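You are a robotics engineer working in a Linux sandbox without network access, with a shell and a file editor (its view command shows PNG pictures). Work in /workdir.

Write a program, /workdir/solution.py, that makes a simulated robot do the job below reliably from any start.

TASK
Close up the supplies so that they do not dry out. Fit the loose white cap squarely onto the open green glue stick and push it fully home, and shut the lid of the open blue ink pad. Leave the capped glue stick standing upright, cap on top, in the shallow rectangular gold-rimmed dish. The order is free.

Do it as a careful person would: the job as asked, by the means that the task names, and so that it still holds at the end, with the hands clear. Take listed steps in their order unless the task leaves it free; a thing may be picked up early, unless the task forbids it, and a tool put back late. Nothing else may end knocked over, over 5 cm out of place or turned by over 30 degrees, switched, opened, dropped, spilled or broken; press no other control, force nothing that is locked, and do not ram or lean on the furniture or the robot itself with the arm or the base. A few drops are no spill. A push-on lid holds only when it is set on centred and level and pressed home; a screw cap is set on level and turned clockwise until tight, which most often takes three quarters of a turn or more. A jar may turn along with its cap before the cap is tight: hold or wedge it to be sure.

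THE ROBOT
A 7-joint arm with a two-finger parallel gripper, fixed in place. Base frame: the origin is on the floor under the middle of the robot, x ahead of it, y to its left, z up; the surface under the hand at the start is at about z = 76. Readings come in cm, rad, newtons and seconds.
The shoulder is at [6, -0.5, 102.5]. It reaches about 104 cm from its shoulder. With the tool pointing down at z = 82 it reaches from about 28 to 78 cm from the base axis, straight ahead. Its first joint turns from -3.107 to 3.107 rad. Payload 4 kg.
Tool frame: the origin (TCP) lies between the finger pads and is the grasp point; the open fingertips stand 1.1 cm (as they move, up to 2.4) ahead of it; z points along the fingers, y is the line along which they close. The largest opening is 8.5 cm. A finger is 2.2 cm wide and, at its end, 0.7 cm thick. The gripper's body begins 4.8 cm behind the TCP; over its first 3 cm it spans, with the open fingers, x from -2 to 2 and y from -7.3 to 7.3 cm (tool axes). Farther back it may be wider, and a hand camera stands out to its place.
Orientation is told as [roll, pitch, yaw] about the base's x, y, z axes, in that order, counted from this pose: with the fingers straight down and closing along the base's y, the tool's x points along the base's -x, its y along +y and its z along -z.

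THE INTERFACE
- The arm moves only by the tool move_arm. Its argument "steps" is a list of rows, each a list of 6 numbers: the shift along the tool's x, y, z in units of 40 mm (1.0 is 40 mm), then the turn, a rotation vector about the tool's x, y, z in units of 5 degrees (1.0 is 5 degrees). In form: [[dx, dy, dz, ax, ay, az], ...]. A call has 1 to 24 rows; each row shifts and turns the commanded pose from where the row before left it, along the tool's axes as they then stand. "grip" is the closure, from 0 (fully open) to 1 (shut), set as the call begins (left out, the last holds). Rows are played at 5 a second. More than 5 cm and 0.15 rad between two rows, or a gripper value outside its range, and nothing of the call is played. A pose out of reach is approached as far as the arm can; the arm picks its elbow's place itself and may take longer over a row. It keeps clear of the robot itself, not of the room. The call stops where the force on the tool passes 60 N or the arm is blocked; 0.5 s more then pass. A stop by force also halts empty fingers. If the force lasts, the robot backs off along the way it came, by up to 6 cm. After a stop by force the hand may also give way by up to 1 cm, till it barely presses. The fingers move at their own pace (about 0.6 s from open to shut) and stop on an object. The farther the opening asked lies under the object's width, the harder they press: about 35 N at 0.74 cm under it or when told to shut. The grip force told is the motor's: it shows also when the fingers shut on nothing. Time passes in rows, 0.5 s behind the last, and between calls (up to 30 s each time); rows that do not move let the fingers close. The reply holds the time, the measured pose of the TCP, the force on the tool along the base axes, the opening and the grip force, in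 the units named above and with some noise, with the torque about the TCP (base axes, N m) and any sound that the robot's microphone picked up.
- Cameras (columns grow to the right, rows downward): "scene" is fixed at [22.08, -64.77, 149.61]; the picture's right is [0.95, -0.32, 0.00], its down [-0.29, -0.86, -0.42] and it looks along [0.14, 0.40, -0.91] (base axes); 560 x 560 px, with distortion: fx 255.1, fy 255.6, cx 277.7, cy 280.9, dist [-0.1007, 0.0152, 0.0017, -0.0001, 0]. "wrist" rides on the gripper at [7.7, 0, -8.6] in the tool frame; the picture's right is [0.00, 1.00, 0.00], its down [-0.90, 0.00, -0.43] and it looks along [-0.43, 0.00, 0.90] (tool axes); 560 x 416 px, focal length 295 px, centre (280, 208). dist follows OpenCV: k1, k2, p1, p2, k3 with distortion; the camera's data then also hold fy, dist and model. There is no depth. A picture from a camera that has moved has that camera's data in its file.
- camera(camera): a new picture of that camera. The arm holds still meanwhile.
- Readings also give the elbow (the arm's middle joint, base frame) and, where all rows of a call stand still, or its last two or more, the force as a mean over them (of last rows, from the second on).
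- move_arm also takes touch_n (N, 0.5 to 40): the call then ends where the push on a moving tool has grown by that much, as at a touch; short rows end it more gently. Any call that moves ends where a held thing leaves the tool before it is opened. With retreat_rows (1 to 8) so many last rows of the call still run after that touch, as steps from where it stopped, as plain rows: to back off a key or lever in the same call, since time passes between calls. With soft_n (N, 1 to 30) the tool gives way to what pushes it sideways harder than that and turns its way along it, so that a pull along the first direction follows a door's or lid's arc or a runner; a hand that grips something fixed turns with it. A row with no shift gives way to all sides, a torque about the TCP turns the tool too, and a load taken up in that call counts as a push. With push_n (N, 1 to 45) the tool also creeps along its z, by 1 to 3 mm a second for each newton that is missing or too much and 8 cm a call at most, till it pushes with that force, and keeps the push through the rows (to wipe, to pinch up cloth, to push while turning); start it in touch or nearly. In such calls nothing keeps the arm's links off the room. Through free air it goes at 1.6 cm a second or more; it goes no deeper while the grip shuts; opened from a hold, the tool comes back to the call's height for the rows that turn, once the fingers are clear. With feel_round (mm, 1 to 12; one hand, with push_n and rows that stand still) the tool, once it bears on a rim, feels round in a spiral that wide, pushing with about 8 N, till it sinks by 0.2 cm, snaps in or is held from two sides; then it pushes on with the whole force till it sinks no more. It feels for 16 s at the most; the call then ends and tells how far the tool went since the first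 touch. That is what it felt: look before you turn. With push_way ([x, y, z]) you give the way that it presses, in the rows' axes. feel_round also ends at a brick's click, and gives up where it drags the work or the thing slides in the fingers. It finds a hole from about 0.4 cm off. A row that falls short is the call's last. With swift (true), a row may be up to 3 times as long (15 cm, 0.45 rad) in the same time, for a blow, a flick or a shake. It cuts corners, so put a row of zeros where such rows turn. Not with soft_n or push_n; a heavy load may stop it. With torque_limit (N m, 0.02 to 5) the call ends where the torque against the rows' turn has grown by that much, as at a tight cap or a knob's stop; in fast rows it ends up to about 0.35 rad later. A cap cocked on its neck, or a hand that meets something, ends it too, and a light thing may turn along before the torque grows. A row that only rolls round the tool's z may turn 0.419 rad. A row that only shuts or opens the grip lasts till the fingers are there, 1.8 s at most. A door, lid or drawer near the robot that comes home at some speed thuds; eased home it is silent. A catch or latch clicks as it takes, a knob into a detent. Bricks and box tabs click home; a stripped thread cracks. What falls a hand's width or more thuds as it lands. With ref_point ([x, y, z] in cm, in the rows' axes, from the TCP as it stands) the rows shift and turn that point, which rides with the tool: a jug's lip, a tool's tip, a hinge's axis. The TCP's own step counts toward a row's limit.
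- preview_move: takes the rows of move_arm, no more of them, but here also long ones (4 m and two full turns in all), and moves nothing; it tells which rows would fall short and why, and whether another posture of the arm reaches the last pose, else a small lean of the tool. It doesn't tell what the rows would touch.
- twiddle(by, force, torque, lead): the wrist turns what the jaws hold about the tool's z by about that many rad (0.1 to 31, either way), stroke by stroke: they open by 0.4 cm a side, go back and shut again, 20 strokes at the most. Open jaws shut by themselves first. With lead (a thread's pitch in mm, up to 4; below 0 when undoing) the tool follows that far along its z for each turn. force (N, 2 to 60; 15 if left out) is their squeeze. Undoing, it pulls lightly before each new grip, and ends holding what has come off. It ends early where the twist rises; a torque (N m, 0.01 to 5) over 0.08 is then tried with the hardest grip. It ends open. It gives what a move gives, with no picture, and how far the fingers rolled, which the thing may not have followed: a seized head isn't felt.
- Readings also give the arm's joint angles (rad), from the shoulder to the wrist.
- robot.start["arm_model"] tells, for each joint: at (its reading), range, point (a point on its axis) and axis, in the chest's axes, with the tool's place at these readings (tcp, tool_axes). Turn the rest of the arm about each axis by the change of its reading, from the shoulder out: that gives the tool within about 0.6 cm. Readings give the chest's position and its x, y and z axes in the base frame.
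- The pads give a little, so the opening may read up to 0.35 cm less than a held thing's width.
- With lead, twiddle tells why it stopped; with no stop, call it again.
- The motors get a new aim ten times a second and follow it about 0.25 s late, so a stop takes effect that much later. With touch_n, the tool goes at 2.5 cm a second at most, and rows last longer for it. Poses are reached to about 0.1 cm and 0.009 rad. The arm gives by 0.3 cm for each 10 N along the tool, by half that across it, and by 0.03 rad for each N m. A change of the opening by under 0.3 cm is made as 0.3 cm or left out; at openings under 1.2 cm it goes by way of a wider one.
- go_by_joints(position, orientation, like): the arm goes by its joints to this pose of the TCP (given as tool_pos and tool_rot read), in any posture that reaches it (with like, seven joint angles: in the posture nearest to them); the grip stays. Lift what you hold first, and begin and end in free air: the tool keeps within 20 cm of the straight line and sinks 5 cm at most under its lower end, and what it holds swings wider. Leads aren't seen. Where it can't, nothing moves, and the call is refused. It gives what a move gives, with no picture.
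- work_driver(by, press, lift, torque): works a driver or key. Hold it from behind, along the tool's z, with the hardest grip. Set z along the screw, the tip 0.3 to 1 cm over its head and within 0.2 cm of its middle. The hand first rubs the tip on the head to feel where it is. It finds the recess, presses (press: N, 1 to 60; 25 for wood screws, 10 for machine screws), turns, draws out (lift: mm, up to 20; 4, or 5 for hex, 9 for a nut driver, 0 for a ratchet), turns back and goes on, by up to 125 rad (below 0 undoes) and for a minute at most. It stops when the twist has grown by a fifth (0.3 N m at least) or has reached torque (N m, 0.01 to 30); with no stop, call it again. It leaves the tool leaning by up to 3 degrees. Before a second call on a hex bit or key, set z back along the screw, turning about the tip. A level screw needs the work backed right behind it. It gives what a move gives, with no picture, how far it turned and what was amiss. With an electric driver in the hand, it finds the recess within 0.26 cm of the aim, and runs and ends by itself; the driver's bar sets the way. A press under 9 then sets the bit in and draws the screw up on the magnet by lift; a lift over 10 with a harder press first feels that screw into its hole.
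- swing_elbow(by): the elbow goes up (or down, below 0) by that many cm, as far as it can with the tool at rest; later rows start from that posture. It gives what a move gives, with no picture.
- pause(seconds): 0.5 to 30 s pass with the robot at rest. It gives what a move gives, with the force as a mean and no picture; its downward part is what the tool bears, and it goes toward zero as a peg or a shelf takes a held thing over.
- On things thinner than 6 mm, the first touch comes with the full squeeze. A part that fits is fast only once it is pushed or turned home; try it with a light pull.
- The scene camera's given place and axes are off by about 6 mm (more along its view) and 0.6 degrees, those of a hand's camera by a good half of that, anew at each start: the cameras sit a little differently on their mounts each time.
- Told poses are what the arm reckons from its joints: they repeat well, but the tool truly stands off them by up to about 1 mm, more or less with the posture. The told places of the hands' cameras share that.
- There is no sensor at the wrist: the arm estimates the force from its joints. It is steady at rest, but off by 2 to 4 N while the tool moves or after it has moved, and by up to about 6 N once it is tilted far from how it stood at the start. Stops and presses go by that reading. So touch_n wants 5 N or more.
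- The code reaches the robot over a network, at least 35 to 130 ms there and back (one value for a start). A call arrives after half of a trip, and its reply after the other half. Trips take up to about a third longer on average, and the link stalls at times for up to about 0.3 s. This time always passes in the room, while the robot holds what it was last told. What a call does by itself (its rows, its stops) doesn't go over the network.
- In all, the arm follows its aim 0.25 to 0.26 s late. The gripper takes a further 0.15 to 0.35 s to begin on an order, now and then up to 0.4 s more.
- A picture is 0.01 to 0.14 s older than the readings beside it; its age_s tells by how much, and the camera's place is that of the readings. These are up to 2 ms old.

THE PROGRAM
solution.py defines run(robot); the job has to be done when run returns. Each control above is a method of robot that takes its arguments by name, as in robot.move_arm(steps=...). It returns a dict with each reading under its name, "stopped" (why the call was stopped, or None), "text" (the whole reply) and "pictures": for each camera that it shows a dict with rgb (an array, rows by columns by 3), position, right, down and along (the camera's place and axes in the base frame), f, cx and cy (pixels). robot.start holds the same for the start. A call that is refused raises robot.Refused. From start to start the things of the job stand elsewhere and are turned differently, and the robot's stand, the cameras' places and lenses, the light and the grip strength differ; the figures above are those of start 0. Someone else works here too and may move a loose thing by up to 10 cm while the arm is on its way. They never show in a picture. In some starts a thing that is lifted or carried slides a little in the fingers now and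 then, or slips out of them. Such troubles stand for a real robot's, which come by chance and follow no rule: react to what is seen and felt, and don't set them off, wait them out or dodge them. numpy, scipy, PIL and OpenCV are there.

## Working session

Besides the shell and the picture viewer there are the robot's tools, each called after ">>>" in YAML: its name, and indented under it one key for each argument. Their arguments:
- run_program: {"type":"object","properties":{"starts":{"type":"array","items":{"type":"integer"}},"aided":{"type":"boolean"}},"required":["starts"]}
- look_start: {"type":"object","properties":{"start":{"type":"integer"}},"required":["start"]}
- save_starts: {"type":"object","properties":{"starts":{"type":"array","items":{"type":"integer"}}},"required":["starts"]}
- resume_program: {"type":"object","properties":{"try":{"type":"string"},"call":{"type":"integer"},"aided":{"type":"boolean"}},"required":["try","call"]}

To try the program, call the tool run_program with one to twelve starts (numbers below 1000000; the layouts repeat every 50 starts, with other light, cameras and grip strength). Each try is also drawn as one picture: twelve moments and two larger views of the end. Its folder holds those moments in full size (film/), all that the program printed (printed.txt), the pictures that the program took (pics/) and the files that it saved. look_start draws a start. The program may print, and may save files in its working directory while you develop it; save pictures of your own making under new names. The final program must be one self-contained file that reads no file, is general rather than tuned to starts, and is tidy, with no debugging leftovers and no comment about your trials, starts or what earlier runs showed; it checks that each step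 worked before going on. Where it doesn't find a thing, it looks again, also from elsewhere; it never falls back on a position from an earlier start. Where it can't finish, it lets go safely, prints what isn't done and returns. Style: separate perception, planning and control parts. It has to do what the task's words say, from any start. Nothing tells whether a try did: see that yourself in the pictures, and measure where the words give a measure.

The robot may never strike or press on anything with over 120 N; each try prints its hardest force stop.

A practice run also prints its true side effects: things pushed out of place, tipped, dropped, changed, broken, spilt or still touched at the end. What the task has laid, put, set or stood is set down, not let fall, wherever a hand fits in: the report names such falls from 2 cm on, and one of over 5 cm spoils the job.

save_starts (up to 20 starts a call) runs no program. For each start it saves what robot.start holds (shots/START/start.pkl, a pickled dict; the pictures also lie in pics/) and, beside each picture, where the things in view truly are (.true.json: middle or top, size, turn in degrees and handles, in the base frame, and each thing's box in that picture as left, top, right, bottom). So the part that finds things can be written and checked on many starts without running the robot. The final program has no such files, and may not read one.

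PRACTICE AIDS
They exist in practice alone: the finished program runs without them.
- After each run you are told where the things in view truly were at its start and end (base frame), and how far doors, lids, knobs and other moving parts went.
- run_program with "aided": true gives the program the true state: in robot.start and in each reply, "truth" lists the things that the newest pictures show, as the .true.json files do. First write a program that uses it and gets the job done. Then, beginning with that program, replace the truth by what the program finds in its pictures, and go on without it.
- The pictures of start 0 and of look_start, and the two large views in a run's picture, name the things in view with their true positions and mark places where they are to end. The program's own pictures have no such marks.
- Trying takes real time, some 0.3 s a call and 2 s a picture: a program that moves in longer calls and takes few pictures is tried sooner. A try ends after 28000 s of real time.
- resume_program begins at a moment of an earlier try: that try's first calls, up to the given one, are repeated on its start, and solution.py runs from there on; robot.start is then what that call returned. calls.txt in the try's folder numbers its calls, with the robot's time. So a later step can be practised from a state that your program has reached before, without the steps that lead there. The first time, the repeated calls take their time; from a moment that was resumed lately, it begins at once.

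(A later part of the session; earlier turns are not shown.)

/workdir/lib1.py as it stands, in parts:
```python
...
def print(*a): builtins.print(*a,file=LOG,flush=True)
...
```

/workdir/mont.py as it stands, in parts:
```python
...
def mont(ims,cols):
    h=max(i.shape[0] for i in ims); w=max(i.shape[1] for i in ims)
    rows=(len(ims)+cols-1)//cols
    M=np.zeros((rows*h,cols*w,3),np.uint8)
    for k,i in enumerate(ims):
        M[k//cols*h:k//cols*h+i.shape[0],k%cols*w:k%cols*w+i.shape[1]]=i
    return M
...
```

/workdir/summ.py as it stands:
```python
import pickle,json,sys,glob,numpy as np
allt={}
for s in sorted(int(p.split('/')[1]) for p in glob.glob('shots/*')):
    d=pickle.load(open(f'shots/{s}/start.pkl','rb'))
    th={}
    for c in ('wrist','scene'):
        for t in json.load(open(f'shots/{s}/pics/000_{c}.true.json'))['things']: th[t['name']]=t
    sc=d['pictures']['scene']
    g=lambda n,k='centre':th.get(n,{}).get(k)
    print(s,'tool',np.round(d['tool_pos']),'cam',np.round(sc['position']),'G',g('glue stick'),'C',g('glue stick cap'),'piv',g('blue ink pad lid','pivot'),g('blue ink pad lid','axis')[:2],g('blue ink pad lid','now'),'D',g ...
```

View /workdir/v/a.png

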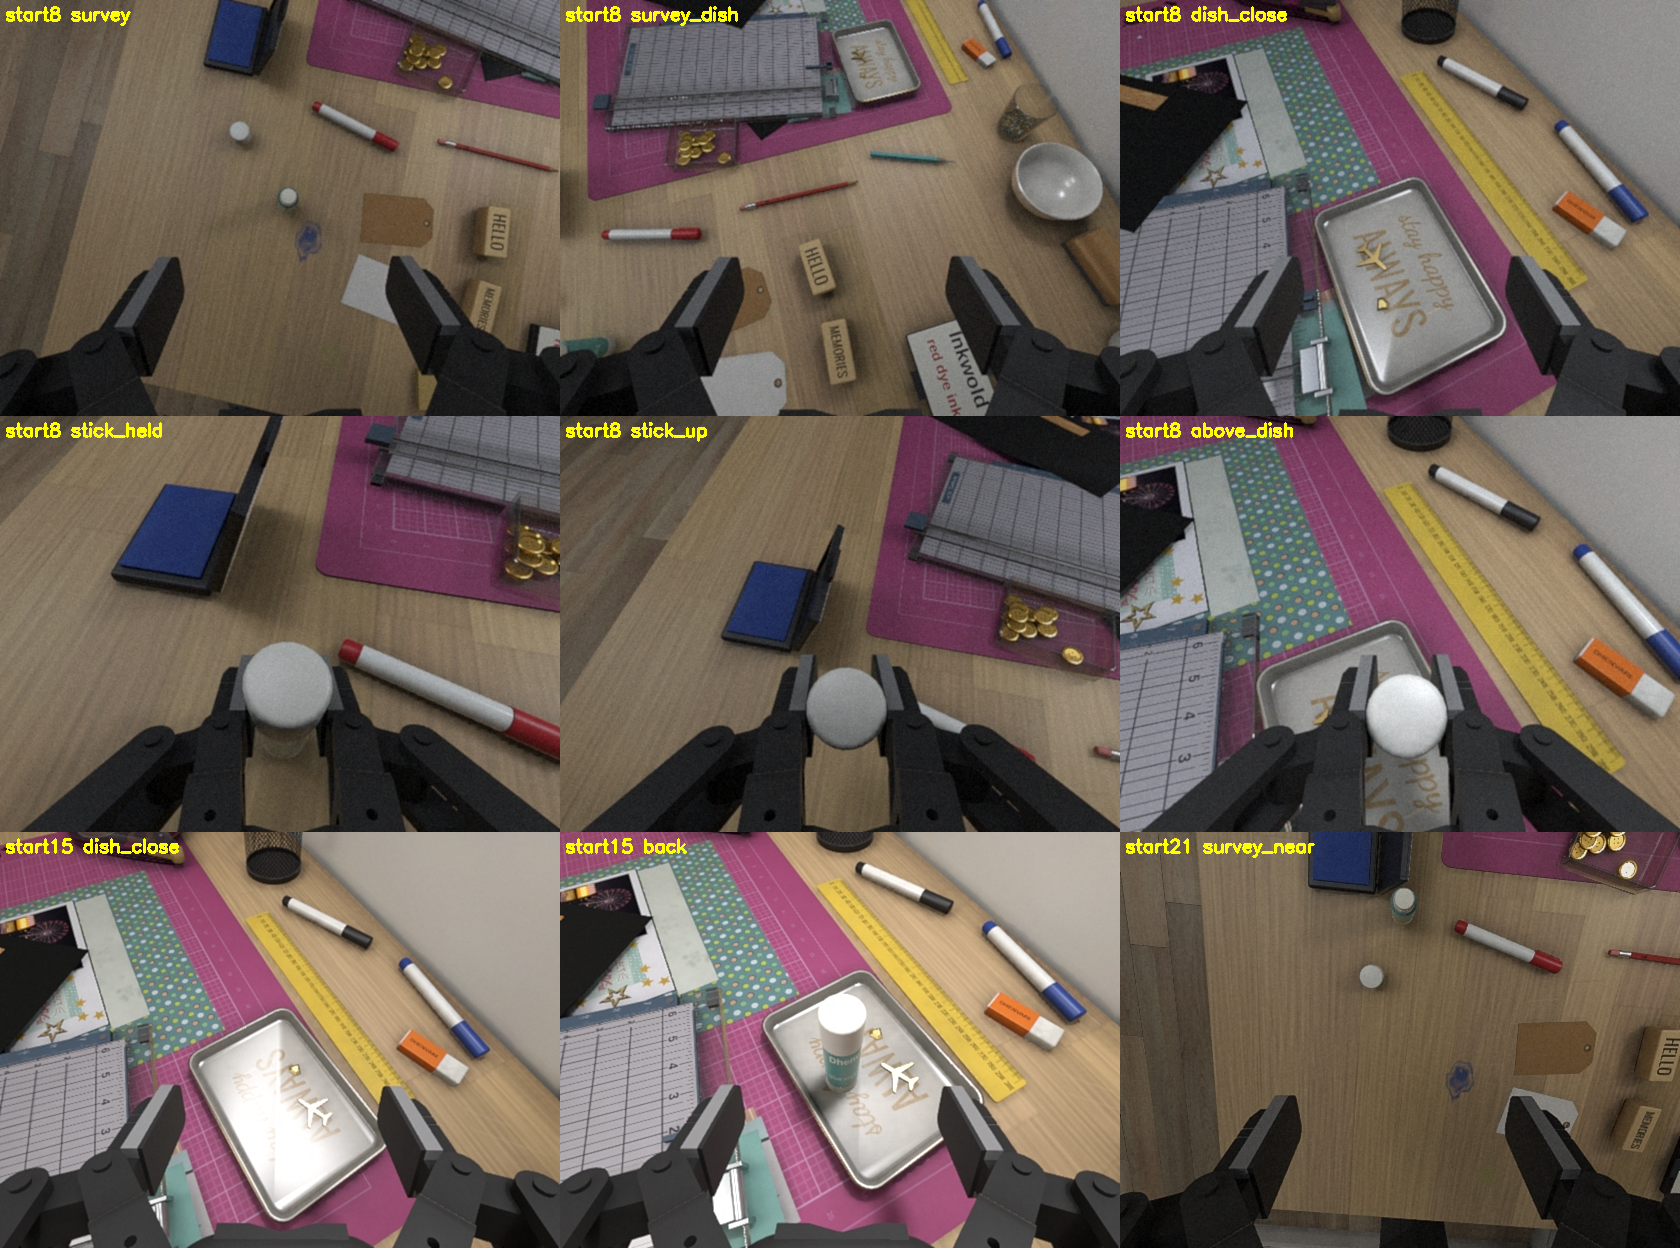

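```bash
cd /workdir; ls; cat lib1.py; cat e1.py; cat mont.py m2.py crop.py show.py
```

```text
ana0.py
crop.py
e1.py
lib0.py
lib1.py
m2.py
mont.py
pics
runs
shots
show.py
solution.py
start0
summ.py
v
import numpy as np, cv2, time, pickle
from scipy.spatial.transform import Rotation as Rot
R0=np.diag([-1.,1.,-1.]); UP=np.array([0,0,1.])
def rot_of(rpy): return Rot.from_euler('xyz',rpy).as_matrix()@R0
def hand(az,tilt=0.):
    u=np.array([np.cos(az),np.sin(az),0])
    z=np.sin(tilt)*u-np.cos(tilt)*UP; x=np.cos(tilt)*u+np.sin(tilt)*UP
    return np.column_stack([x,np.cross(z,x),z])
rad=np.radians
import builtins
LOG=open('log.txt','w')
def print(*a): builtins.print(*a,file=LOG,flush=True)
class Arm:
    def __init__(s,robot):
        s.r=robot; s.truth={}; s.heard=[]; s.upd(robot.start)
        if 'tool_pos' not in robot.start: s.upd(robot.move_arm(steps=[[0]*6]))
        s.cp,s.cR=s.p,s.R
    def upd(s,d):
        if 'tool_pos' in d: s.last=d
        if d.get('heard'): s.heard.append(d['heard']); print('HEARD',d['heard'])
        for t in d.get('truth',[]) or []: s.truth[t['name']]=t
        return d
    @property
    def p(s): return np.array(s.last['tool_pos'],float)
    @property
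    def R(s): return rot_of(s.last['tool_rot'])
    def rows(s,p0,Ra,p1,Rb,step=3.5,ang=0.13):
        rv=Rot.from_matrix(Ra.T@Rb).as_rotvec()
        n=max(1,int(np.ceil(max(np.linalg.norm(p1-p0)/step,np.linalg.norm(rv)/ang))))
        out=[];R=Ra
        for i in range(n):
            out.append(list(R.T@(p1-p0)/n/4)+list(np.degrees(rv/n)/5))
            R=R@Rot.from_rotvec(rv/n).as_matrix()
        return [[float(v) for v in r] for r in out]
    def path(s,poses,step=3.5,ang=0.13,hold=0,**kw):
        rows=[]
        for p,R in poses:
            p=np.array(p,float); R=s.cR if R is None else R
            rows+=s.rows(s.cp,s.cR,p,R,step,ang); s.cp,s.cR=p,R
        rows+=[[0]*6]*hold
        for i in range(0,len(rows),24):
            d=s.upd(s.r.move_arm(steps=rows[i:i+24],**kw))
            if d['stopped']: break
        print('go',np.round(s.cp,2),'err',np.round(s.p-s.cp,2),np.round(np.degrees(Rot.from_matrix(s.R@s.cR.T).as_rotvec()),2),'F',d['wrist_force'],'w',d['width'],d['finger_force'],'t',d['time_s'],d['stopped'] or '')
        if d['stopped'] or 'short' in d['text']: s.cp,s.cR=s.p,s.R; print(d['text'].split('chest axes')[1][60:])
        return d
    def go(s,p,R=None,**kw): return s.path([(p,R)],**kw)
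    def grip(s,g):
        d=s.upd(s.r.move_arm(steps=[[0]*6],grip=g)); print('grip',g,d['width'],d['finger_force'],s.p,d['wrist_force'],d['stopped'] or ''); return d
    def pic(s,c='wrist'): return s.upd(s.r.camera(camera=c))['pictures'][c]
def T(a,n): 
    t=a.truth.get(n,{}); return {k:t[k] for k in t if k in('centre','tilt','foot_top_z','now','pivot','axis')}
SH=np.array([6,0,102.5])
def azof(p): return np.arctan2(p[1]-SH[1],p[0]-SH[0])
def wrap(a): return (a+np.pi)%(2*np.pi)-np.pi
def run(robot):
    a=Arm(robot); a.seen={}; log=[]
    def look(tag):
        p=a.pic(); log.append((tag,{k:v for k,v in p.items()},dict(a.last,pictures=None),dict(a.truth)))
        for n in ('glue stick','glue stick cap','blue ink pad lid','gold-rimmed dish'):
            if n in a.truth:
                c=np.array(a.truth[n]['centre'])
                if n not in a.seen or np.linalg.norm(c-a.seen[n])>0.15: print('  SEE',tag,n,T(a,n))
                a.seen[n]=c
    def pos(n): return np.array(a.truth[n]['centre'])
    try: body(a,look,pos)
    finally: pickle.dump(log,open('log.pkl','wb'))
def body(a,look,pos):
    S,C='glue stick','glue stick cap'
    look('start')
    az0=azof(a.cp); tot=(az0-np.pi)%(2*np.pi)
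    M=(pos(S)+np.array(a.truth['blue ink pad lid']['centre']))/2; az=azof(M)
    top=SH+42*np.array([np.cos(az),np.sin(az),0]); top[2]=106
    H=hand(az,rad(30)); rpy=Rot.from_matrix(H@R0).as_euler('xyz')
    d=a.upd(a.r.go_by_joints(position=list(top),orientation=list(rpy),like=[az,0,0,2.0,0,0.7,0])); print(d['text']); a.cp,a.cR=top,H
    a.go(top,hand(az,rad(30))); look('survey')
    D=pos('gold-rimmed dish'); ad=azof(D); u=np.array([np.cos(ad),np.sin(ad),0])
    a.go(SH+48*u+[0,0,2],hand(ad+0.15,rad(45))); look('survey dish')
    a.go(D-14*u+[0,0,17],hand(ad,rad(45))); look('dish look')
    a.go(D-5*u+[0,0,13],hand(ad,rad(55))); look('dish close')
    a.go(SH+58*np.array([np.cos(az),np.sin(az),0]),hand(az,rad(10))); look('survey near')
    def cap_az():
        c=pos(C); g=pos(S); l=pos('blue ink pad lid'); best=None
        for d in range(-90,91,15):
            az=azof(c)+rad(d); y=np.array([-np.sin(az),np.cos(az),0]); x=np.array([np.cos(az),np.sin(az),0])
            cl=min(np.hypot(max(abs((o-c)@y)-6.5,0),max(abs((o-c)@x)-2,0))-r for o,r in((g,1.3),(l,4)))
            sc=min(cl,2.5)-abs(d)/100
            if best is None or sc>best[0]: best=(sc,az)
        return best[1]
    for i in range(4):
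        c=pos(C); H=hand(cap_az()); a.go([c[0],c[1],94],H,grip=0.4); look('cap high')
        a.go([c[0],c[1],88],H); look('cap mid')
        if np.linalg.norm(pos(C)-c)>0.2: continue
        a.go([c[0],c[1],81.8],H); look('cap low')
        if np.linalg.norm(pos(C)-c)>0.2: a.go([c[0],c[1],92]); continue
        a.go([c[0],c[1],78.9],H); look('cap at')
        if np.linalg.norm(pos(C)-c)>0.2: a.go([c[0],c[1],92]); continue
        break
    a.grip(0.8); look('cap held')
    a.go([c[0],c[1],88.5]); look('cap up')
    for i in range(4):
        g=pos(S); H=hand(azof(g)); off=pos(C)-a.p
        a.go([g[0],g[1],88.5],H); look('over stick')
        if a.last['width']<2: print('LOST CAP'); a.pic('scene'); a.go(a.cp+[0,0,10],grip=0); look('lost'); return
        if np.linalg.norm(pos(S)-g)<0.2: break
    off=pos(C)-a.p; print('off',off)
    z=84.0-off[2]; xy=g[:2]-off[:2]
    a.go([*xy,z+1.8],step=1); look('rim')
    a.go([*xy,z+0.1],step=0.5); look('on'); a.heard.clear()
    for k in range(10):
        a.go([*xy,z-0.4-0.2*k],hold=2)
        if 'snap' in str(a.heard): break
    look('snapped')
    a.go([*xy,z+1.5]); look('pull')
    if pos(S)[2]<81: print('NOT FAST'); return
    D=pos('gold-rimmed dish')
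    r=np.linalg.norm((g-SH)[:2]); st=np.array([*xy,0])
    if r<57: st=SH+(g-SH)*57/r
    if np.linalg.norm((st-pos('blue ink pad lid'))[:2])<14 or np.linalg.norm((st-pos('red marker'))[:2])<9: st=c
    a.go([st[0],st[1],z+1.5],hand(azof(st))); look('staging')
    if a.last['width']<2: print('LOST STICK'); a.pic('scene'); a.go(a.cp+[0,0,10],grip=0); look('lost'); return
    a.go(a.cp-[0,0,a.truth[S]['foot_top_z'][0]-76],step=0.5); a.grip(0.3); a.go(a.cp+[0,0,6],grip=0); look('released')
    for i in range(4):
        g=pos(S); H=hand(azof(g),rad(55)); t=np.array([g[0],g[1],82.0])
        a.go(t-8*H[:,2]+[0,0,2],H); look('stick far')
        if np.linalg.norm(pos(S)-g)>0.2: continue
        a.go(t-5*H[:,2],H); look('stick near')
        if np.linalg.norm(pos(S)-g)>0.2: continue
        a.go(t,H); look('stick at'); break
    a.grip(0.8); look('stick held')
    a.go(t+[0,0,10]); look('stick up')
    for k in (0.33,0.66,1):
        q=t+(D-t)*k; q[2]=92-3*k; a.go(q,hand(azof(q),rad(55))); look('carry')
        if a.last['width']<2: print('LOST STICK'); a.pic('scene'); a.go(a.cp+[0,0,10],grip=0); look('lost'); return
    for i in range(3):
        D=pos('gold-rimmed dish'); yaw=rad(a.truth['gold-rimmed dish']['yaw']); v=np.array([-np.sin(yaw),np.cos(yaw),0])
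        ch=[np.array(t['centre']) for n,t in a.truth.items() if n in('gold diamond charm','gold aeroplane')]; print(D,ch)
        q=max((D+2*v,D-2*v),key=lambda q:min([np.linalg.norm(q-c) for c in ch]+[9]))
        off=pos(S)-a.p
        a.go([q[0]-off[0],q[1]-off[1],82.5-off[2]]); look('above dish')
        if np.linalg.norm(pos('gold-rimmed dish')-D)<0.3: break
    a.go(a.cp-[0,0,3],step=0.3,touch_n=6); look('touch')
    a.grip(0.3); look('let go'); a.go(a.cp-7*a.cR[:,2],grip=0); look('back'); a.go(a.cp+[0,0,6]); look('done')
    L=a.truth['blue ink pad lid']; piv=np.array(L['pivot']); az=azof(piv)
    a.go(piv+[-6*np.cos(az),-6*np.sin(az),17],hand(az,rad(40))); look('pad')
    L=a.truth['blue ink pad lid']; piv=np.array(L['pivot']); ax=np.array(L['axis']); ax/=np.linalg.norm(ax)
    fw=np.cross(UP,ax)
    H=hand(np.arctan2(fw[1],fw[0])-rad(45),rad(35))
    corners=np.array([[x,y,2.4] for x in(-1.1,1.1) for y in (-.7,.7)])@H.T
    def pose(phi,rho=6.0,off=0.):
        e=np.cos(phi)*fw+np.sin(phi)*UP; n=-np.sin(phi)*fw+np.cos(phi)*UP
        c=corners[np.argmin(corners@n)]
        return piv+rho*e+(0.9+off)*n-c
    a.go(pose(rad(110),off=2)+[0,0,8],H,grip=1.0); look('pad above')
    a.go(pose(rad(110),off=2)); look('pad behind')
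    a.path([(pose(rad(ph)),None) for ph in range(110,-1,-10)],step=1)
    a.go(a.cp-[0,0,1.5],step=0.3,touch_n=7); look('pad shut')
    a.go(a.cp+[0,0,8]); a.go(piv+[-6*np.cos(az),-6*np.sin(az),17],hand(az,rad(40)),grip=0); look('end')
import pickle,sys,cv2,numpy as np
def mont(ims,cols):
    h=max(i.shape[0] for i in ims); w=max(i.shape[1] for i in ims)
    rows=(len(ims)+cols-1)//cols
    M=np.zeros((rows*h,cols*w,3),np.uint8)
    for k,i in enumerate(ims):
        M[k//cols*h:k//cols*h+i.shape[0],k%cols*w:k%cols*w+i.shape[1]]=i
    return M
if __name__=='__main__':
    cam=sys.argv[1]; ims=[]
    for s in sys.argv[3:]:
        d=pickle.load(open(f'shots/{s}/start.pkl','rb'))
        im=d['pictures'][cam]['rgb'][:,:,::-1].copy()
        cv2.putText(im,s,(5,25),0,0.9,(0,255,255),2); ims.append(im)
    cv2.imwrite(sys.argv[2],mont(ims,3))
import sys,cv2,glob
from mont import mont
out=sys.argv[1]; cols=int(sys.argv[2]); ims=[]
for f in sys.argv[3:]:
    im=cv2.imread(f); cv2.putText(im,f.split('/')[-1][:-4],(5,20),0,0.6,(0,255,255),2); ims.append(im)
cv2.imwrite(out,mont(ims,cols))
import sys,cv2
from mont import mont
# out cols scale then file x y w h ...
out=sys.argv[1]; cols=int(sys.argv[2]); sc=float(sys.argv[3]); a=sys.argv[4:]; ims=[]
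for i in range(0,len(a),5):
    x,y,w,h=map(int,a[i+1:i+5]); im=cv2.imread(a[i])[y:y+h,x:x+w]
    ims.append(cv2.resize(cv2.convertScaleAbs(im,alpha=1.4),None,fx=sc,fy=sc,interpolation=cv2.INTER_CUBIC))
cv2.imwrite(out,mont(ims,cols))
import pickle,sys,cv2
from mont import mont
ims=[]
for a in sys.argv[3:]:
    r,tag=a.split(':'); L=pickle.load(open(f'runs/{r}/log.pkl','rb'))
    e=[x for x in L if x[0]==tag.replace('_',' ')][0]; im=e[1]['rgb'][:,:,::-1].copy(); cv2.putText(im,r[4:]+' '+tag,(5,20),0,0.6,(0,255,255),2); ims.append(im)
cv2.imwrite(sys.argv[1],mont(ims,int(sys.argv[2])))
```

View /workdir/start0/pics/000_scene.png

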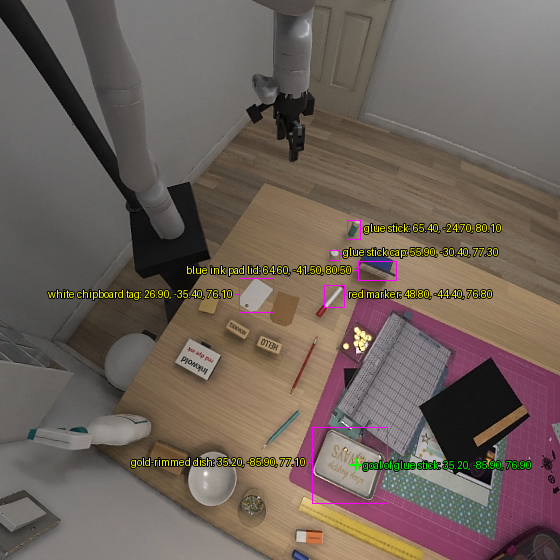

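```bash
cd /workdir; python show.py v/a.png 3 011_start6:survey 011_start6:survey_near 011_start6:cap_high 011_start7:survey 011_start7:cap_mid 011_start7:over_stick 011_start8:survey 011_start8:stick_far 011_start8:pad; python summ.py 2>&1 | head -60
```

```text
0 tool [ 45. -11. 107.] cam [ 22. -65. 150.] G [65.4, -24.7, 80.1] C [55.9, -30.4, 77.3] piv [65.9, -40.2, 77.0] [0.71, -0.71] 110.1 D [35.2, -85.9, 77.1] 135.0
1 tool [ 46.  -4. 107.] cam [  5.  65. 134.] G [33.5, 16.9, 80.1] C [61.0, 18.0, 77.3] piv [75.0, 18.2, 77.0] [1.0, 0.0] 110.1 D [85.7, -35.9, 77.1] 180.0
2 tool [ 42.   9. 108.] cam [ 22.  65. 134.] G [57.4, 12.3, 80.1] C [61.0, 18.0, 77.3] piv [75.0, 18.2, 77.0] [1.0, 0.0] 110.1 D [85.7, -35.8, 77.1] 180.0
3 tool [ 45. -11. 112.] cam [  5. -65. 134.] G [45.1, -16.5, 80.1] C [55.9, -30.4, 77.3] piv [65.9, -40.2, 77.0] [0.71, -0.71] 110.1 D [35.2, -85.9, 77.1] 135.0
4 tool [ 36.  29. 111.] cam [ 22.  65. 134.] G [32.8, 2.1, 80.1] C [61.0, 18.0, 77.3] piv [75.0, 18.2, 77.0] [1.0, 0.0] 110.1 D [85.7, -35.9, 77.1] 180.0
5 tool [ 40. -18. 110.] cam [ 40.  65. 134.] G [40.1, 26.9, 80.1] C None piv [75.0, 18.2, 77.0] [1.0, 0.0] 110.1 D [85.7, -35.9, 77.1] 180.0
6 tool [ 27. -37. 106.] cam [ 40.  64. 134.] G [55.7, -20.9, 80.1] C [55.9, -30.4, 77.3] piv [65.9, -40.2, 77.0] [0.71, -0.71] 110.1 D [35.2, -85.9, 77.1] 135.0
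7 tool [ 33.  32. 103.] cam [ 40.  49. 134.] G [40.3, 6.4, 80.1] C [61.0, 18.0, 77.3] piv [75.0, 18.2, 77.0] [1.0, 0.0] 110.1 D [85.7, -35.9, 77.1] 180.0
8 tool [ 36.  25. 108.] cam [ 22.  65. 150.] G [53.1, 9.7, 80.1] C [61.0, 18.0, 77.3] piv [75.0, 18.2, 77.0] [1.0, 0.0] 110.1 D [85.7, -35.9, 77.1] 180.0
9 tool [ 43.  15. 104.] cam [ 40.  65. 134.] G [50.0, 35.4, 80.1] C [61.0, 18.0, 77.3] piv [75.0, 18.2, 77.0] [1.0, 0.0] 110.1 D [85.7, -35.9, 77.1] 180.0
10 tool [ 47.  -3. 109.] cam [ 22.  65. 150.] G [30.7, 13.8, 80.1] C [61.0, 18.0, 77.3] piv [75.0, 18.2, 77.0] [1.0, 0.0] 110.1 D [85.7, -35.8, 77.1] 180.0
11 tool [ 46.  -0. 102.] cam [  5. -65. 150.] G [48.6, -22.9, 80.1] C [52.3, -33.9, 77.3] piv [62.4, -43.7, 77.0] [0.71, -0.71] 110.1 D [29.8, -92.4, 77.1] 140.0
12 tool [ 34. -25. 103.] cam [  5.  65. 150.] G [49.0, 2.4, 80.1] C None piv [75.0, 18.2, 77.0] [1.0, 0.0] 110.1 D [85.7, -35.9, 77.1] 180.0
13 tool [ 46.  -8. 102.] cam [ 22.  65. 150.] G [59.8, 10.7, 80.1] C [61.0, 18.0, 77.3] piv [75.0, 18.2, 77.0] [1.0, 0.0] 110.1 D [85.7, -35.9, 77.1] 180.0
14 tool [ 42.  20. 112.] cam [ 22.  65. 150.] G [43.5, 11.2, 80.1] C [61.0, 18.0, 77.3] piv [75.0, 18.2, 77.0] [1.0, 0.0] 110.1 D [85.7, -35.9, 77.1] 180.0
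15 tool [ 17. -34. 112.] cam [ 40.  65. 150.] G [47.4, -15.1, 80.1] C None piv [65.9, -40.2, 77.0] [0.71, -0.71] 110.1 D [32.8, -88.5, 77.1] -40.0
16 tool [ 11. -36. 110.] cam [ 40.  49. 134.] G [50.1, -11.4, 80.1] C None piv [65.9, -40.2, 77.0] [0.71, -0.71] 110.1 D [35.2, -85.9, 77.1] 135.0
17 tool [ 46.   4. 104.] cam [ 22.  65. 150.] G [49.1, 25.0, 80.1] C [61.0, 18.0, 77.3] piv [75.0, 18.2, 77.0] [1.0, 0.0] 110.1 D [85.7, -35.9, 77.1] 180.0
18 tool [ 45. -30. 103.] cam [  5.  50. 150.] G [45.7, 14.5, 80.1] C None piv [75.0, 18.2, 77.0] [1.0, 0.0] 110.1 D [85.7, -35.9, 77.1] 180.0
19 tool [ 38.  -0. 112.] cam [ 40.  65. 134.] G [32.4, 10.8, 80.1] C None piv [75.0, 18.2, 77.0] [1.0, 0.0] 110.1 D [85.7, -35.8, 77.1] 180.0
20 tool [ 40. -22. 109.] cam [  5. -65. 150.] G [48.9, -35.5, 80.1] C [55.9, -30.4, 77.3] piv [65.9, -40.2, 77.0] [0.71, -0.71] 110.1 D [35.2, -85.9, 77.1] 135.0
21 tool [ 43. -12. 106.] cam [ 22. -65. 150.] G [59.0, -44.7, 80.1] C [55.9, -37.5, 77.3] piv [65.9, -47.2, 77.0] [0.71, -0.71] 110.1 D [35.2, -93.0, 77.1] 135.0
22 tool [ 46.  -1. 102.] cam [ 22.  50. 134.] G [43.9, 17.1, 80.1] C [61.0, 18.0, 77.3] piv [75.0, 18.2, 77.0] [1.0, 0.0] 110.1 D [85.7, -35.8, 77.1] 180.0
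23 tool [ 43. -16. 112.] cam [  5. -65. 134.] G [46.0, -11.5, 80.1] C [55.9, -30.4, 77.3] piv [65.9, -40.2, 77.0] [0.71, -0.71] 110.1 D [35.2, -85.9, 77.1] 135.0
24 tool [ 43. -17. 112.] cam [  5. -65. 134.] G [44.0, -19.9, 80.1] C [55.9, -30.4, 77.3] piv [65.9, -40.2, 77.0] [0.71, -0.71] 110.1 D [35.2, -85.9, 77.1] 135.0
25 tool [ 44. -12. 109.] cam [ 22.  64. 134.] G [55.1, 17.4, 80.1] C None piv [75.0, 18.2, 77.0] [1.0, 0.0] 110.1 D [85.1, -40.5, 77.1] 178.0
26 tool [ 44.  16. 104.] cam [  5.  50. 134.] G [48.3, 31.0, 80.1] C [61.0, 18.0, 77.3] piv [75.0, 18.2, 77.0] [1.0, 0.0] 110.1 D [85.7, -35.9, 77.1] 180.0
27 tool [ 45.  -8. 112.] cam [  5.  65. 150.] G [53.4, 25.9, 80.1] C None piv [75.0, 18.2, 77.0] [1.0, 0.0] 110.1 D [85.7, -35.9, 77.1] 180.0
28 tool [ 45.   7. 109.] cam [ 22.  65. 134.] G [50.1, 24.0, 80.1] C [61.0, 18.0, 77.3] piv [75.0, 18.2, 77.0] [1.0, 0.0] 110.1 D [85.7, -35.9, 77.1] 180.0
29 tool [ 47.  -5. 103.] cam [ 22. -65. 150.] G [49.6, -13.9, 80.1] C [55.9, -30.4, 77.3] piv [65.9, -40.2, 77.0] [0.71, -0.71] 110.1 D [35.2, -85.9, 77.1] 135.0
30 tool [ 44. -13. 112.] cam [  5.  65. 150.] G [39.1, 8.8, 80.1] C None piv [75.0, 18.2, 77.0] [1.0, 0.0] 110.1 D [85.7, -35.9, 77.1] 180.0
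31 tool [ 34.  31. 107.] cam [ 40.  65. 150.] G [40.5, 13.6, 80.1] C [61.0, 18.0, 77.3] piv [75.0, 18.2, 77.0] [1.0, 0.0] 110.1 D [85.7, -35.9, 77.1] 180.0
32 tool [ 45. -30. 107.] cam [  5.  50. 150.] G [58.9, 4.3, 80.1] C None piv [75.0, 18.2, 77.0] [1.0, 0.0] 110.1 D [85.7, -35.9, 77.1] 180.0
33 tool [ 43. -16. 110.] cam [  5.  50. 150.] G [42.7, 8.7, 80.1] C None piv [75.0, 18.2, 77.0] [1.0, 0.0] 110.1 D [85.7, -35.9, 77.1] 180.0
34 tool [ 44. -12. 108.] cam [ 40.  65. 134.] G [33.7, 19.3, 80.1] C None piv [75.0, 18.2, 77.0] [1.0, 0.0] 110.1 D [85.7, -35.9, 77.1] 180.0
35 tool [ 41. -21. 112.] cam [  5. -50. 150.] G [37.1, -24.9, 80.1] C [55.9, -30.4, 77.3] piv [65.9, -40.2, 77.0] [0.71, -0.71] 110.1 D [35.2, -85.9, 77.1] 135.0
36 tool [ 45.  -9. 113.] cam [  5. -65. 134.] G [51.3, -12.7, 80.1] C [55.9, -30.4, 77.3] piv [65.9, -40.2, 77.0] [0.71, -0.71] 110.1 D [35.2, -85.9, 77.1] 135.0
37 tool [ 10. -45. 102.] cam [ 40.  50. 150.] G [35.6, -27.6, 80.1] C None piv [65.9, -40.2, 77.0] [0.71, -0.71] 110.1 D [35.2, -85.9, 77.1] 135.0
38 tool [ 46.   3. 105.] cam [  5. -65. 150.] G [34.5, -32.2, 80.1] C [55.9, -30.4, 77.3] piv [65.9, -40.2, 77.0] [0.71, -0.71] 110.1 D [35.2, -85.9, 77.1] 135.0
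39 tool [ 44.  12. 110.] cam [ 22.  65. 150.] G [34.6, 5.1, 80.1] C [61.0, 18.0, 77.3] piv [75.0, 18.2, 77.0] [1.0, 0.0] 110.1 D [85.7, -35.9, 77.1] 180.0
40 tool [ 33. -32. 102.] cam [  5. -50. 134.] G [28.5, -26.1, 80.1] C [55.9, -30.4, 77.3] piv [65.9, -40.2, 77.0] [0.71, -0.71] 110.1 D [35.2, -85.9, 77.1] 135.0
41 tool [ 39. -24. 111.] cam [ 40.  64. 134.] G [72.3, -29.2, 80.1] C [55.9, -30.4, 77.3] piv [65.9, -40.2, 77.0] [0.71, -0.71] 110.1 D [35.2, -85.9, 77.1] 135.0
42 tool [ 49.  -4. 105.] cam [  5. -50. 134.] G [55.8, -20.9, 80.1] C [55.9, -30.4, 77.3] piv [65.9, -40.2, 77.0] [0.71, -0.71] 110.1 D [35.2, -85.9, 77.1] 135.0
43 tool [ 38.  25. 113.] cam [  5.  50. 134.] G [44.2, 28.7, 80.1] C [61.0, 18.0, 77.3] piv [75.0, 18.2, 77.0] [1.0, 0.0] 110.1 D [85.7, -35.9, 77.1] 180.0
44 tool [ 49. -24. 104.] cam [ 22.  50. 150.] G [36.7, 0.9, 80.1] C None piv [75.0, 18.2, 77.0] [1.0, 0.0] 110.1 D [85.7, -35.9, 77.1] 180.0
45 tool [ 42.  34. 106.] cam [ 40.  65. 150.] G [50.8, 30.0, 80.1] C [61.0, 18.0, 77.3] piv [75.0, 18.2, 77.0] [1.0, 0.0] 110.1 D [85.7, -35.9, 77.1] 180.0
46 tool [ 42. -18. 108.] cam [ 22.  50. 134.] G [45.4, 3.7, 80.1] C None piv [75.0, 18.2, 77.0] [1.0, 0.0] 110.1 D [85.7, -35.9, 77.1] 180.0
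47 tool [ 46.   4. 104.] cam [  5. -50. 134.] G [63.4, -15.8, 80.1] C [55.9, -30.4, 77.3] piv [65.9, -40.2, 77.0] [0.71, -0.71] 110.1 D [35.2, -85.9, 77.1] 135.0
48 tool [ 48.  24. 109.] cam [  5.  65. 134.] G [40.2, 22.5, 80.1] C [61.0, 18.0, 77.3] piv [75.0, 18.2, 77.0] [1.0, 0.0] 110.1 D [85.7, -35.9, 77.1] 180.0
49 tool [  9. -45. 102.] cam [ 40. -65. 134.] G [61.8, -26.0, 80.1] C None piv [65.9, -40.2, 77.0] [0.71, -0.71] 110.1 D [35.2, -85.9, 77.1] 135.0
```

View /workdir/v/a.png

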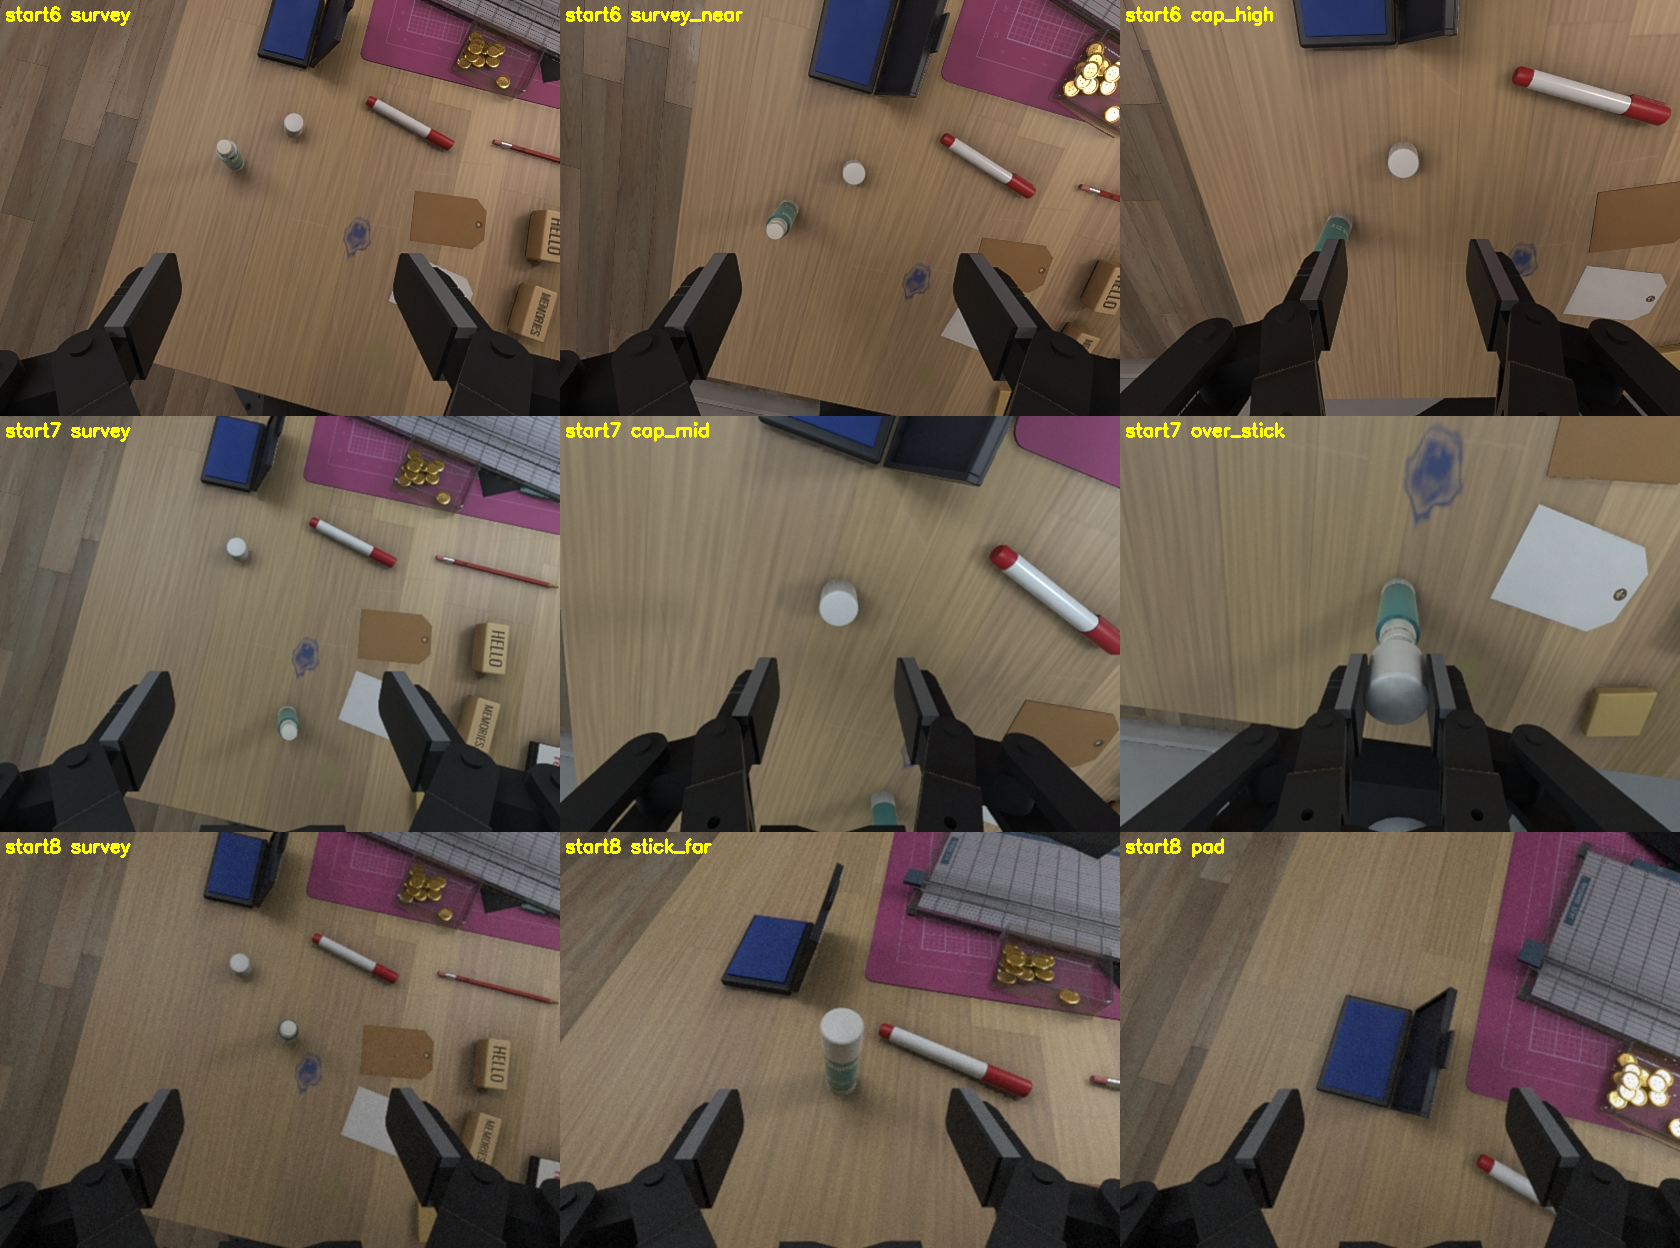

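```bash
cd /workdir; cat > ds.py <<'E'
import pickle,glob,numpy as np,cv2
RUNS=sorted(glob.glob('runs/009_*')+glob.glob('runs/010_*')+glob.glob('runs/011_*'))
RUNS=[r for r in RUNS if glob.glob(r+'/log.pkl')]
def load(r): return pickle.load(open(r+'/log.pkl','rb'))
def get(L,tag,k=0):
    e=[x for x in L if x[0]==tag]; return e[k] if len(e)>k else None
E
python - <<'E'
from ds import *
from mont import mont
L=load(RUNS[-1]); e=get(L,'survey'); print({k:(v if k!='rgb' else v.shape) for k,v in e[1].items()}); print(e[3].keys()); print(e[3]['glue stick'],e[3]['glue stick cap'])
d=pickle.load(open('shots/0/start.pkl','rb')); print(d.keys()); print(d['arm_model']); print({k:(v if k!='rgb' else v.shape) for k,v in d['pictures']['scene'].items()})
ims=[]
for r in (RUNS[1],RUNS[8],RUNS[-2]):
    L=load(r)
    for tag in ('cap up','rim','snapped','stick held','above dish'):
        e=get(L,tag); im=e[1]['rgb'][130:370,170:390,::-1]
        ims.append(cv2.resize(cv2.convertScaleAbs(im,alpha=1.4),None,fx=1.6,fy=1.6,interpolation=cv2.INTER_CUBIC))
cv2.imwrite('v/a.png',mont(ims,5))
L=load(RUNS[8]); im=get(L,'survey')[1]['rgb'][230:416,:,::-1]
cv2.imwrite('v/b.png',cv2.resize((255*(im/255.)**0.6).astype(np.uint8),None,fx=3,fy=3,interpolation=cv2.INTER_CUBIC))
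E
```

```text
{'position': array([ 46.37,  18.44, 117.29]), 'right': array([ 0.414 , -0.9103, -0.0014]), 'down': array([-0.9073, -0.4126, -0.08  ]), 'along': array([ 0.0723,  0.0343, -0.9968]), 'f': 295.3, 'cx': 280.0, 'cy': 208.0, 'age_s': 0.023, 'rgb': (416, 560, 3)}
dict_keys(['glue stick', 'blue ink pad lid', 'gold-rimmed dish', 'glue stick cap', 'white chipboard tag', 'brown chipboard tag', 'red marker', 'red marker cap', 'crepe glue eraser', 'memories stamp', 'blue ink pad', 'hello stamp'])
{'name': 'glue stick', 'centre': [50.0, 35.4, 80.1], 'size': [2.5, 2.5, 8.3], 'yaw': -122.0, 'tilt': 0, 'foot_top_z': [76.0, 84.3]} {'name': 'glue stick cap', 'centre': [61.0, 18.0, 77.3], 'size': [2.7, 2.6, 2.7], 'yaw': 180.0, 'tilt': 0, 'foot_top_z': [76.0, 78.7]}
dict_keys(['stopped', 'text', 'time_s', 'tool_pos', 'tool_rot', 'wrist_force', 'moment', 'width', 'finger_force', 'joint angles', 'elbow', 'chest position', 'chest axes', 'pictures', 'arm_model'])
{'at': [-0.01396, 0.22235, 0.34592, 1.53746, -0.07557, 1.39522, -2.77595], 'range': [[-3.05433, 3.05433], [-2.19911, 2.19911], [-3.05433, 3.05433], [0.03491, 2.53073], [-3.05433, 3.05433], [-2.04204, 2.04204], [-3.05433, 3.05433]], 'point': [[6.0, 0.0, -12.84], [5.99, -0.54, 0.0], [10.62, -1.24, 20.52], [15.48, -0.71, 40.99], [34.87, -7.44, 37.3], [44.61, -11.15, 35.45], [44.61, -11.14, 18.7]], 'axis': [[0.0, 0.0, 1.0], [0.0139, 0.9999, 0.0], [-0.2205, 0.0031, -0.9754], [0.3438, 0.9361, -0.0748], [-0.9196, 0.3517, 0.1749], [0.3572, 0.934, -0.0005], [0.0004, 0.0003, 1.0]], 'slides': [False, False, False, False, False, False, False], 'tcp': [44.61, -11.15, 4.5], 'tool_axes': [[-1.0, -0.0004, 0.0004], [-0.0004, 1.0, -0.0003], [-0.0004, -0.0003, -1.0]]}
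{'position': array([ 22.08, -64.77, 149.61]), 'right': array([ 0.9458, -0.3248,  0.    ]), 'down': array([-0.2943, -0.8571, -0.4229]), 'along': array([ 0.1374,  0.4   , -0.9062]), 'f': 255.1, 'cx': 277.7, 'cy': 280.9, 'fy': 255.6, 'dist': array([-1.007e-01,  1.520e-02,  1.700e-03, -1.000e-04,  0.000e+00]), 'model': 'radial', 'age_s': 0.046, 'rgb': (560, 560, 3)}Traceback (most recent call last):
  File "<stdin>", line 9, in <module>
TypeError: 'NoneType' object is not subscriptable
```

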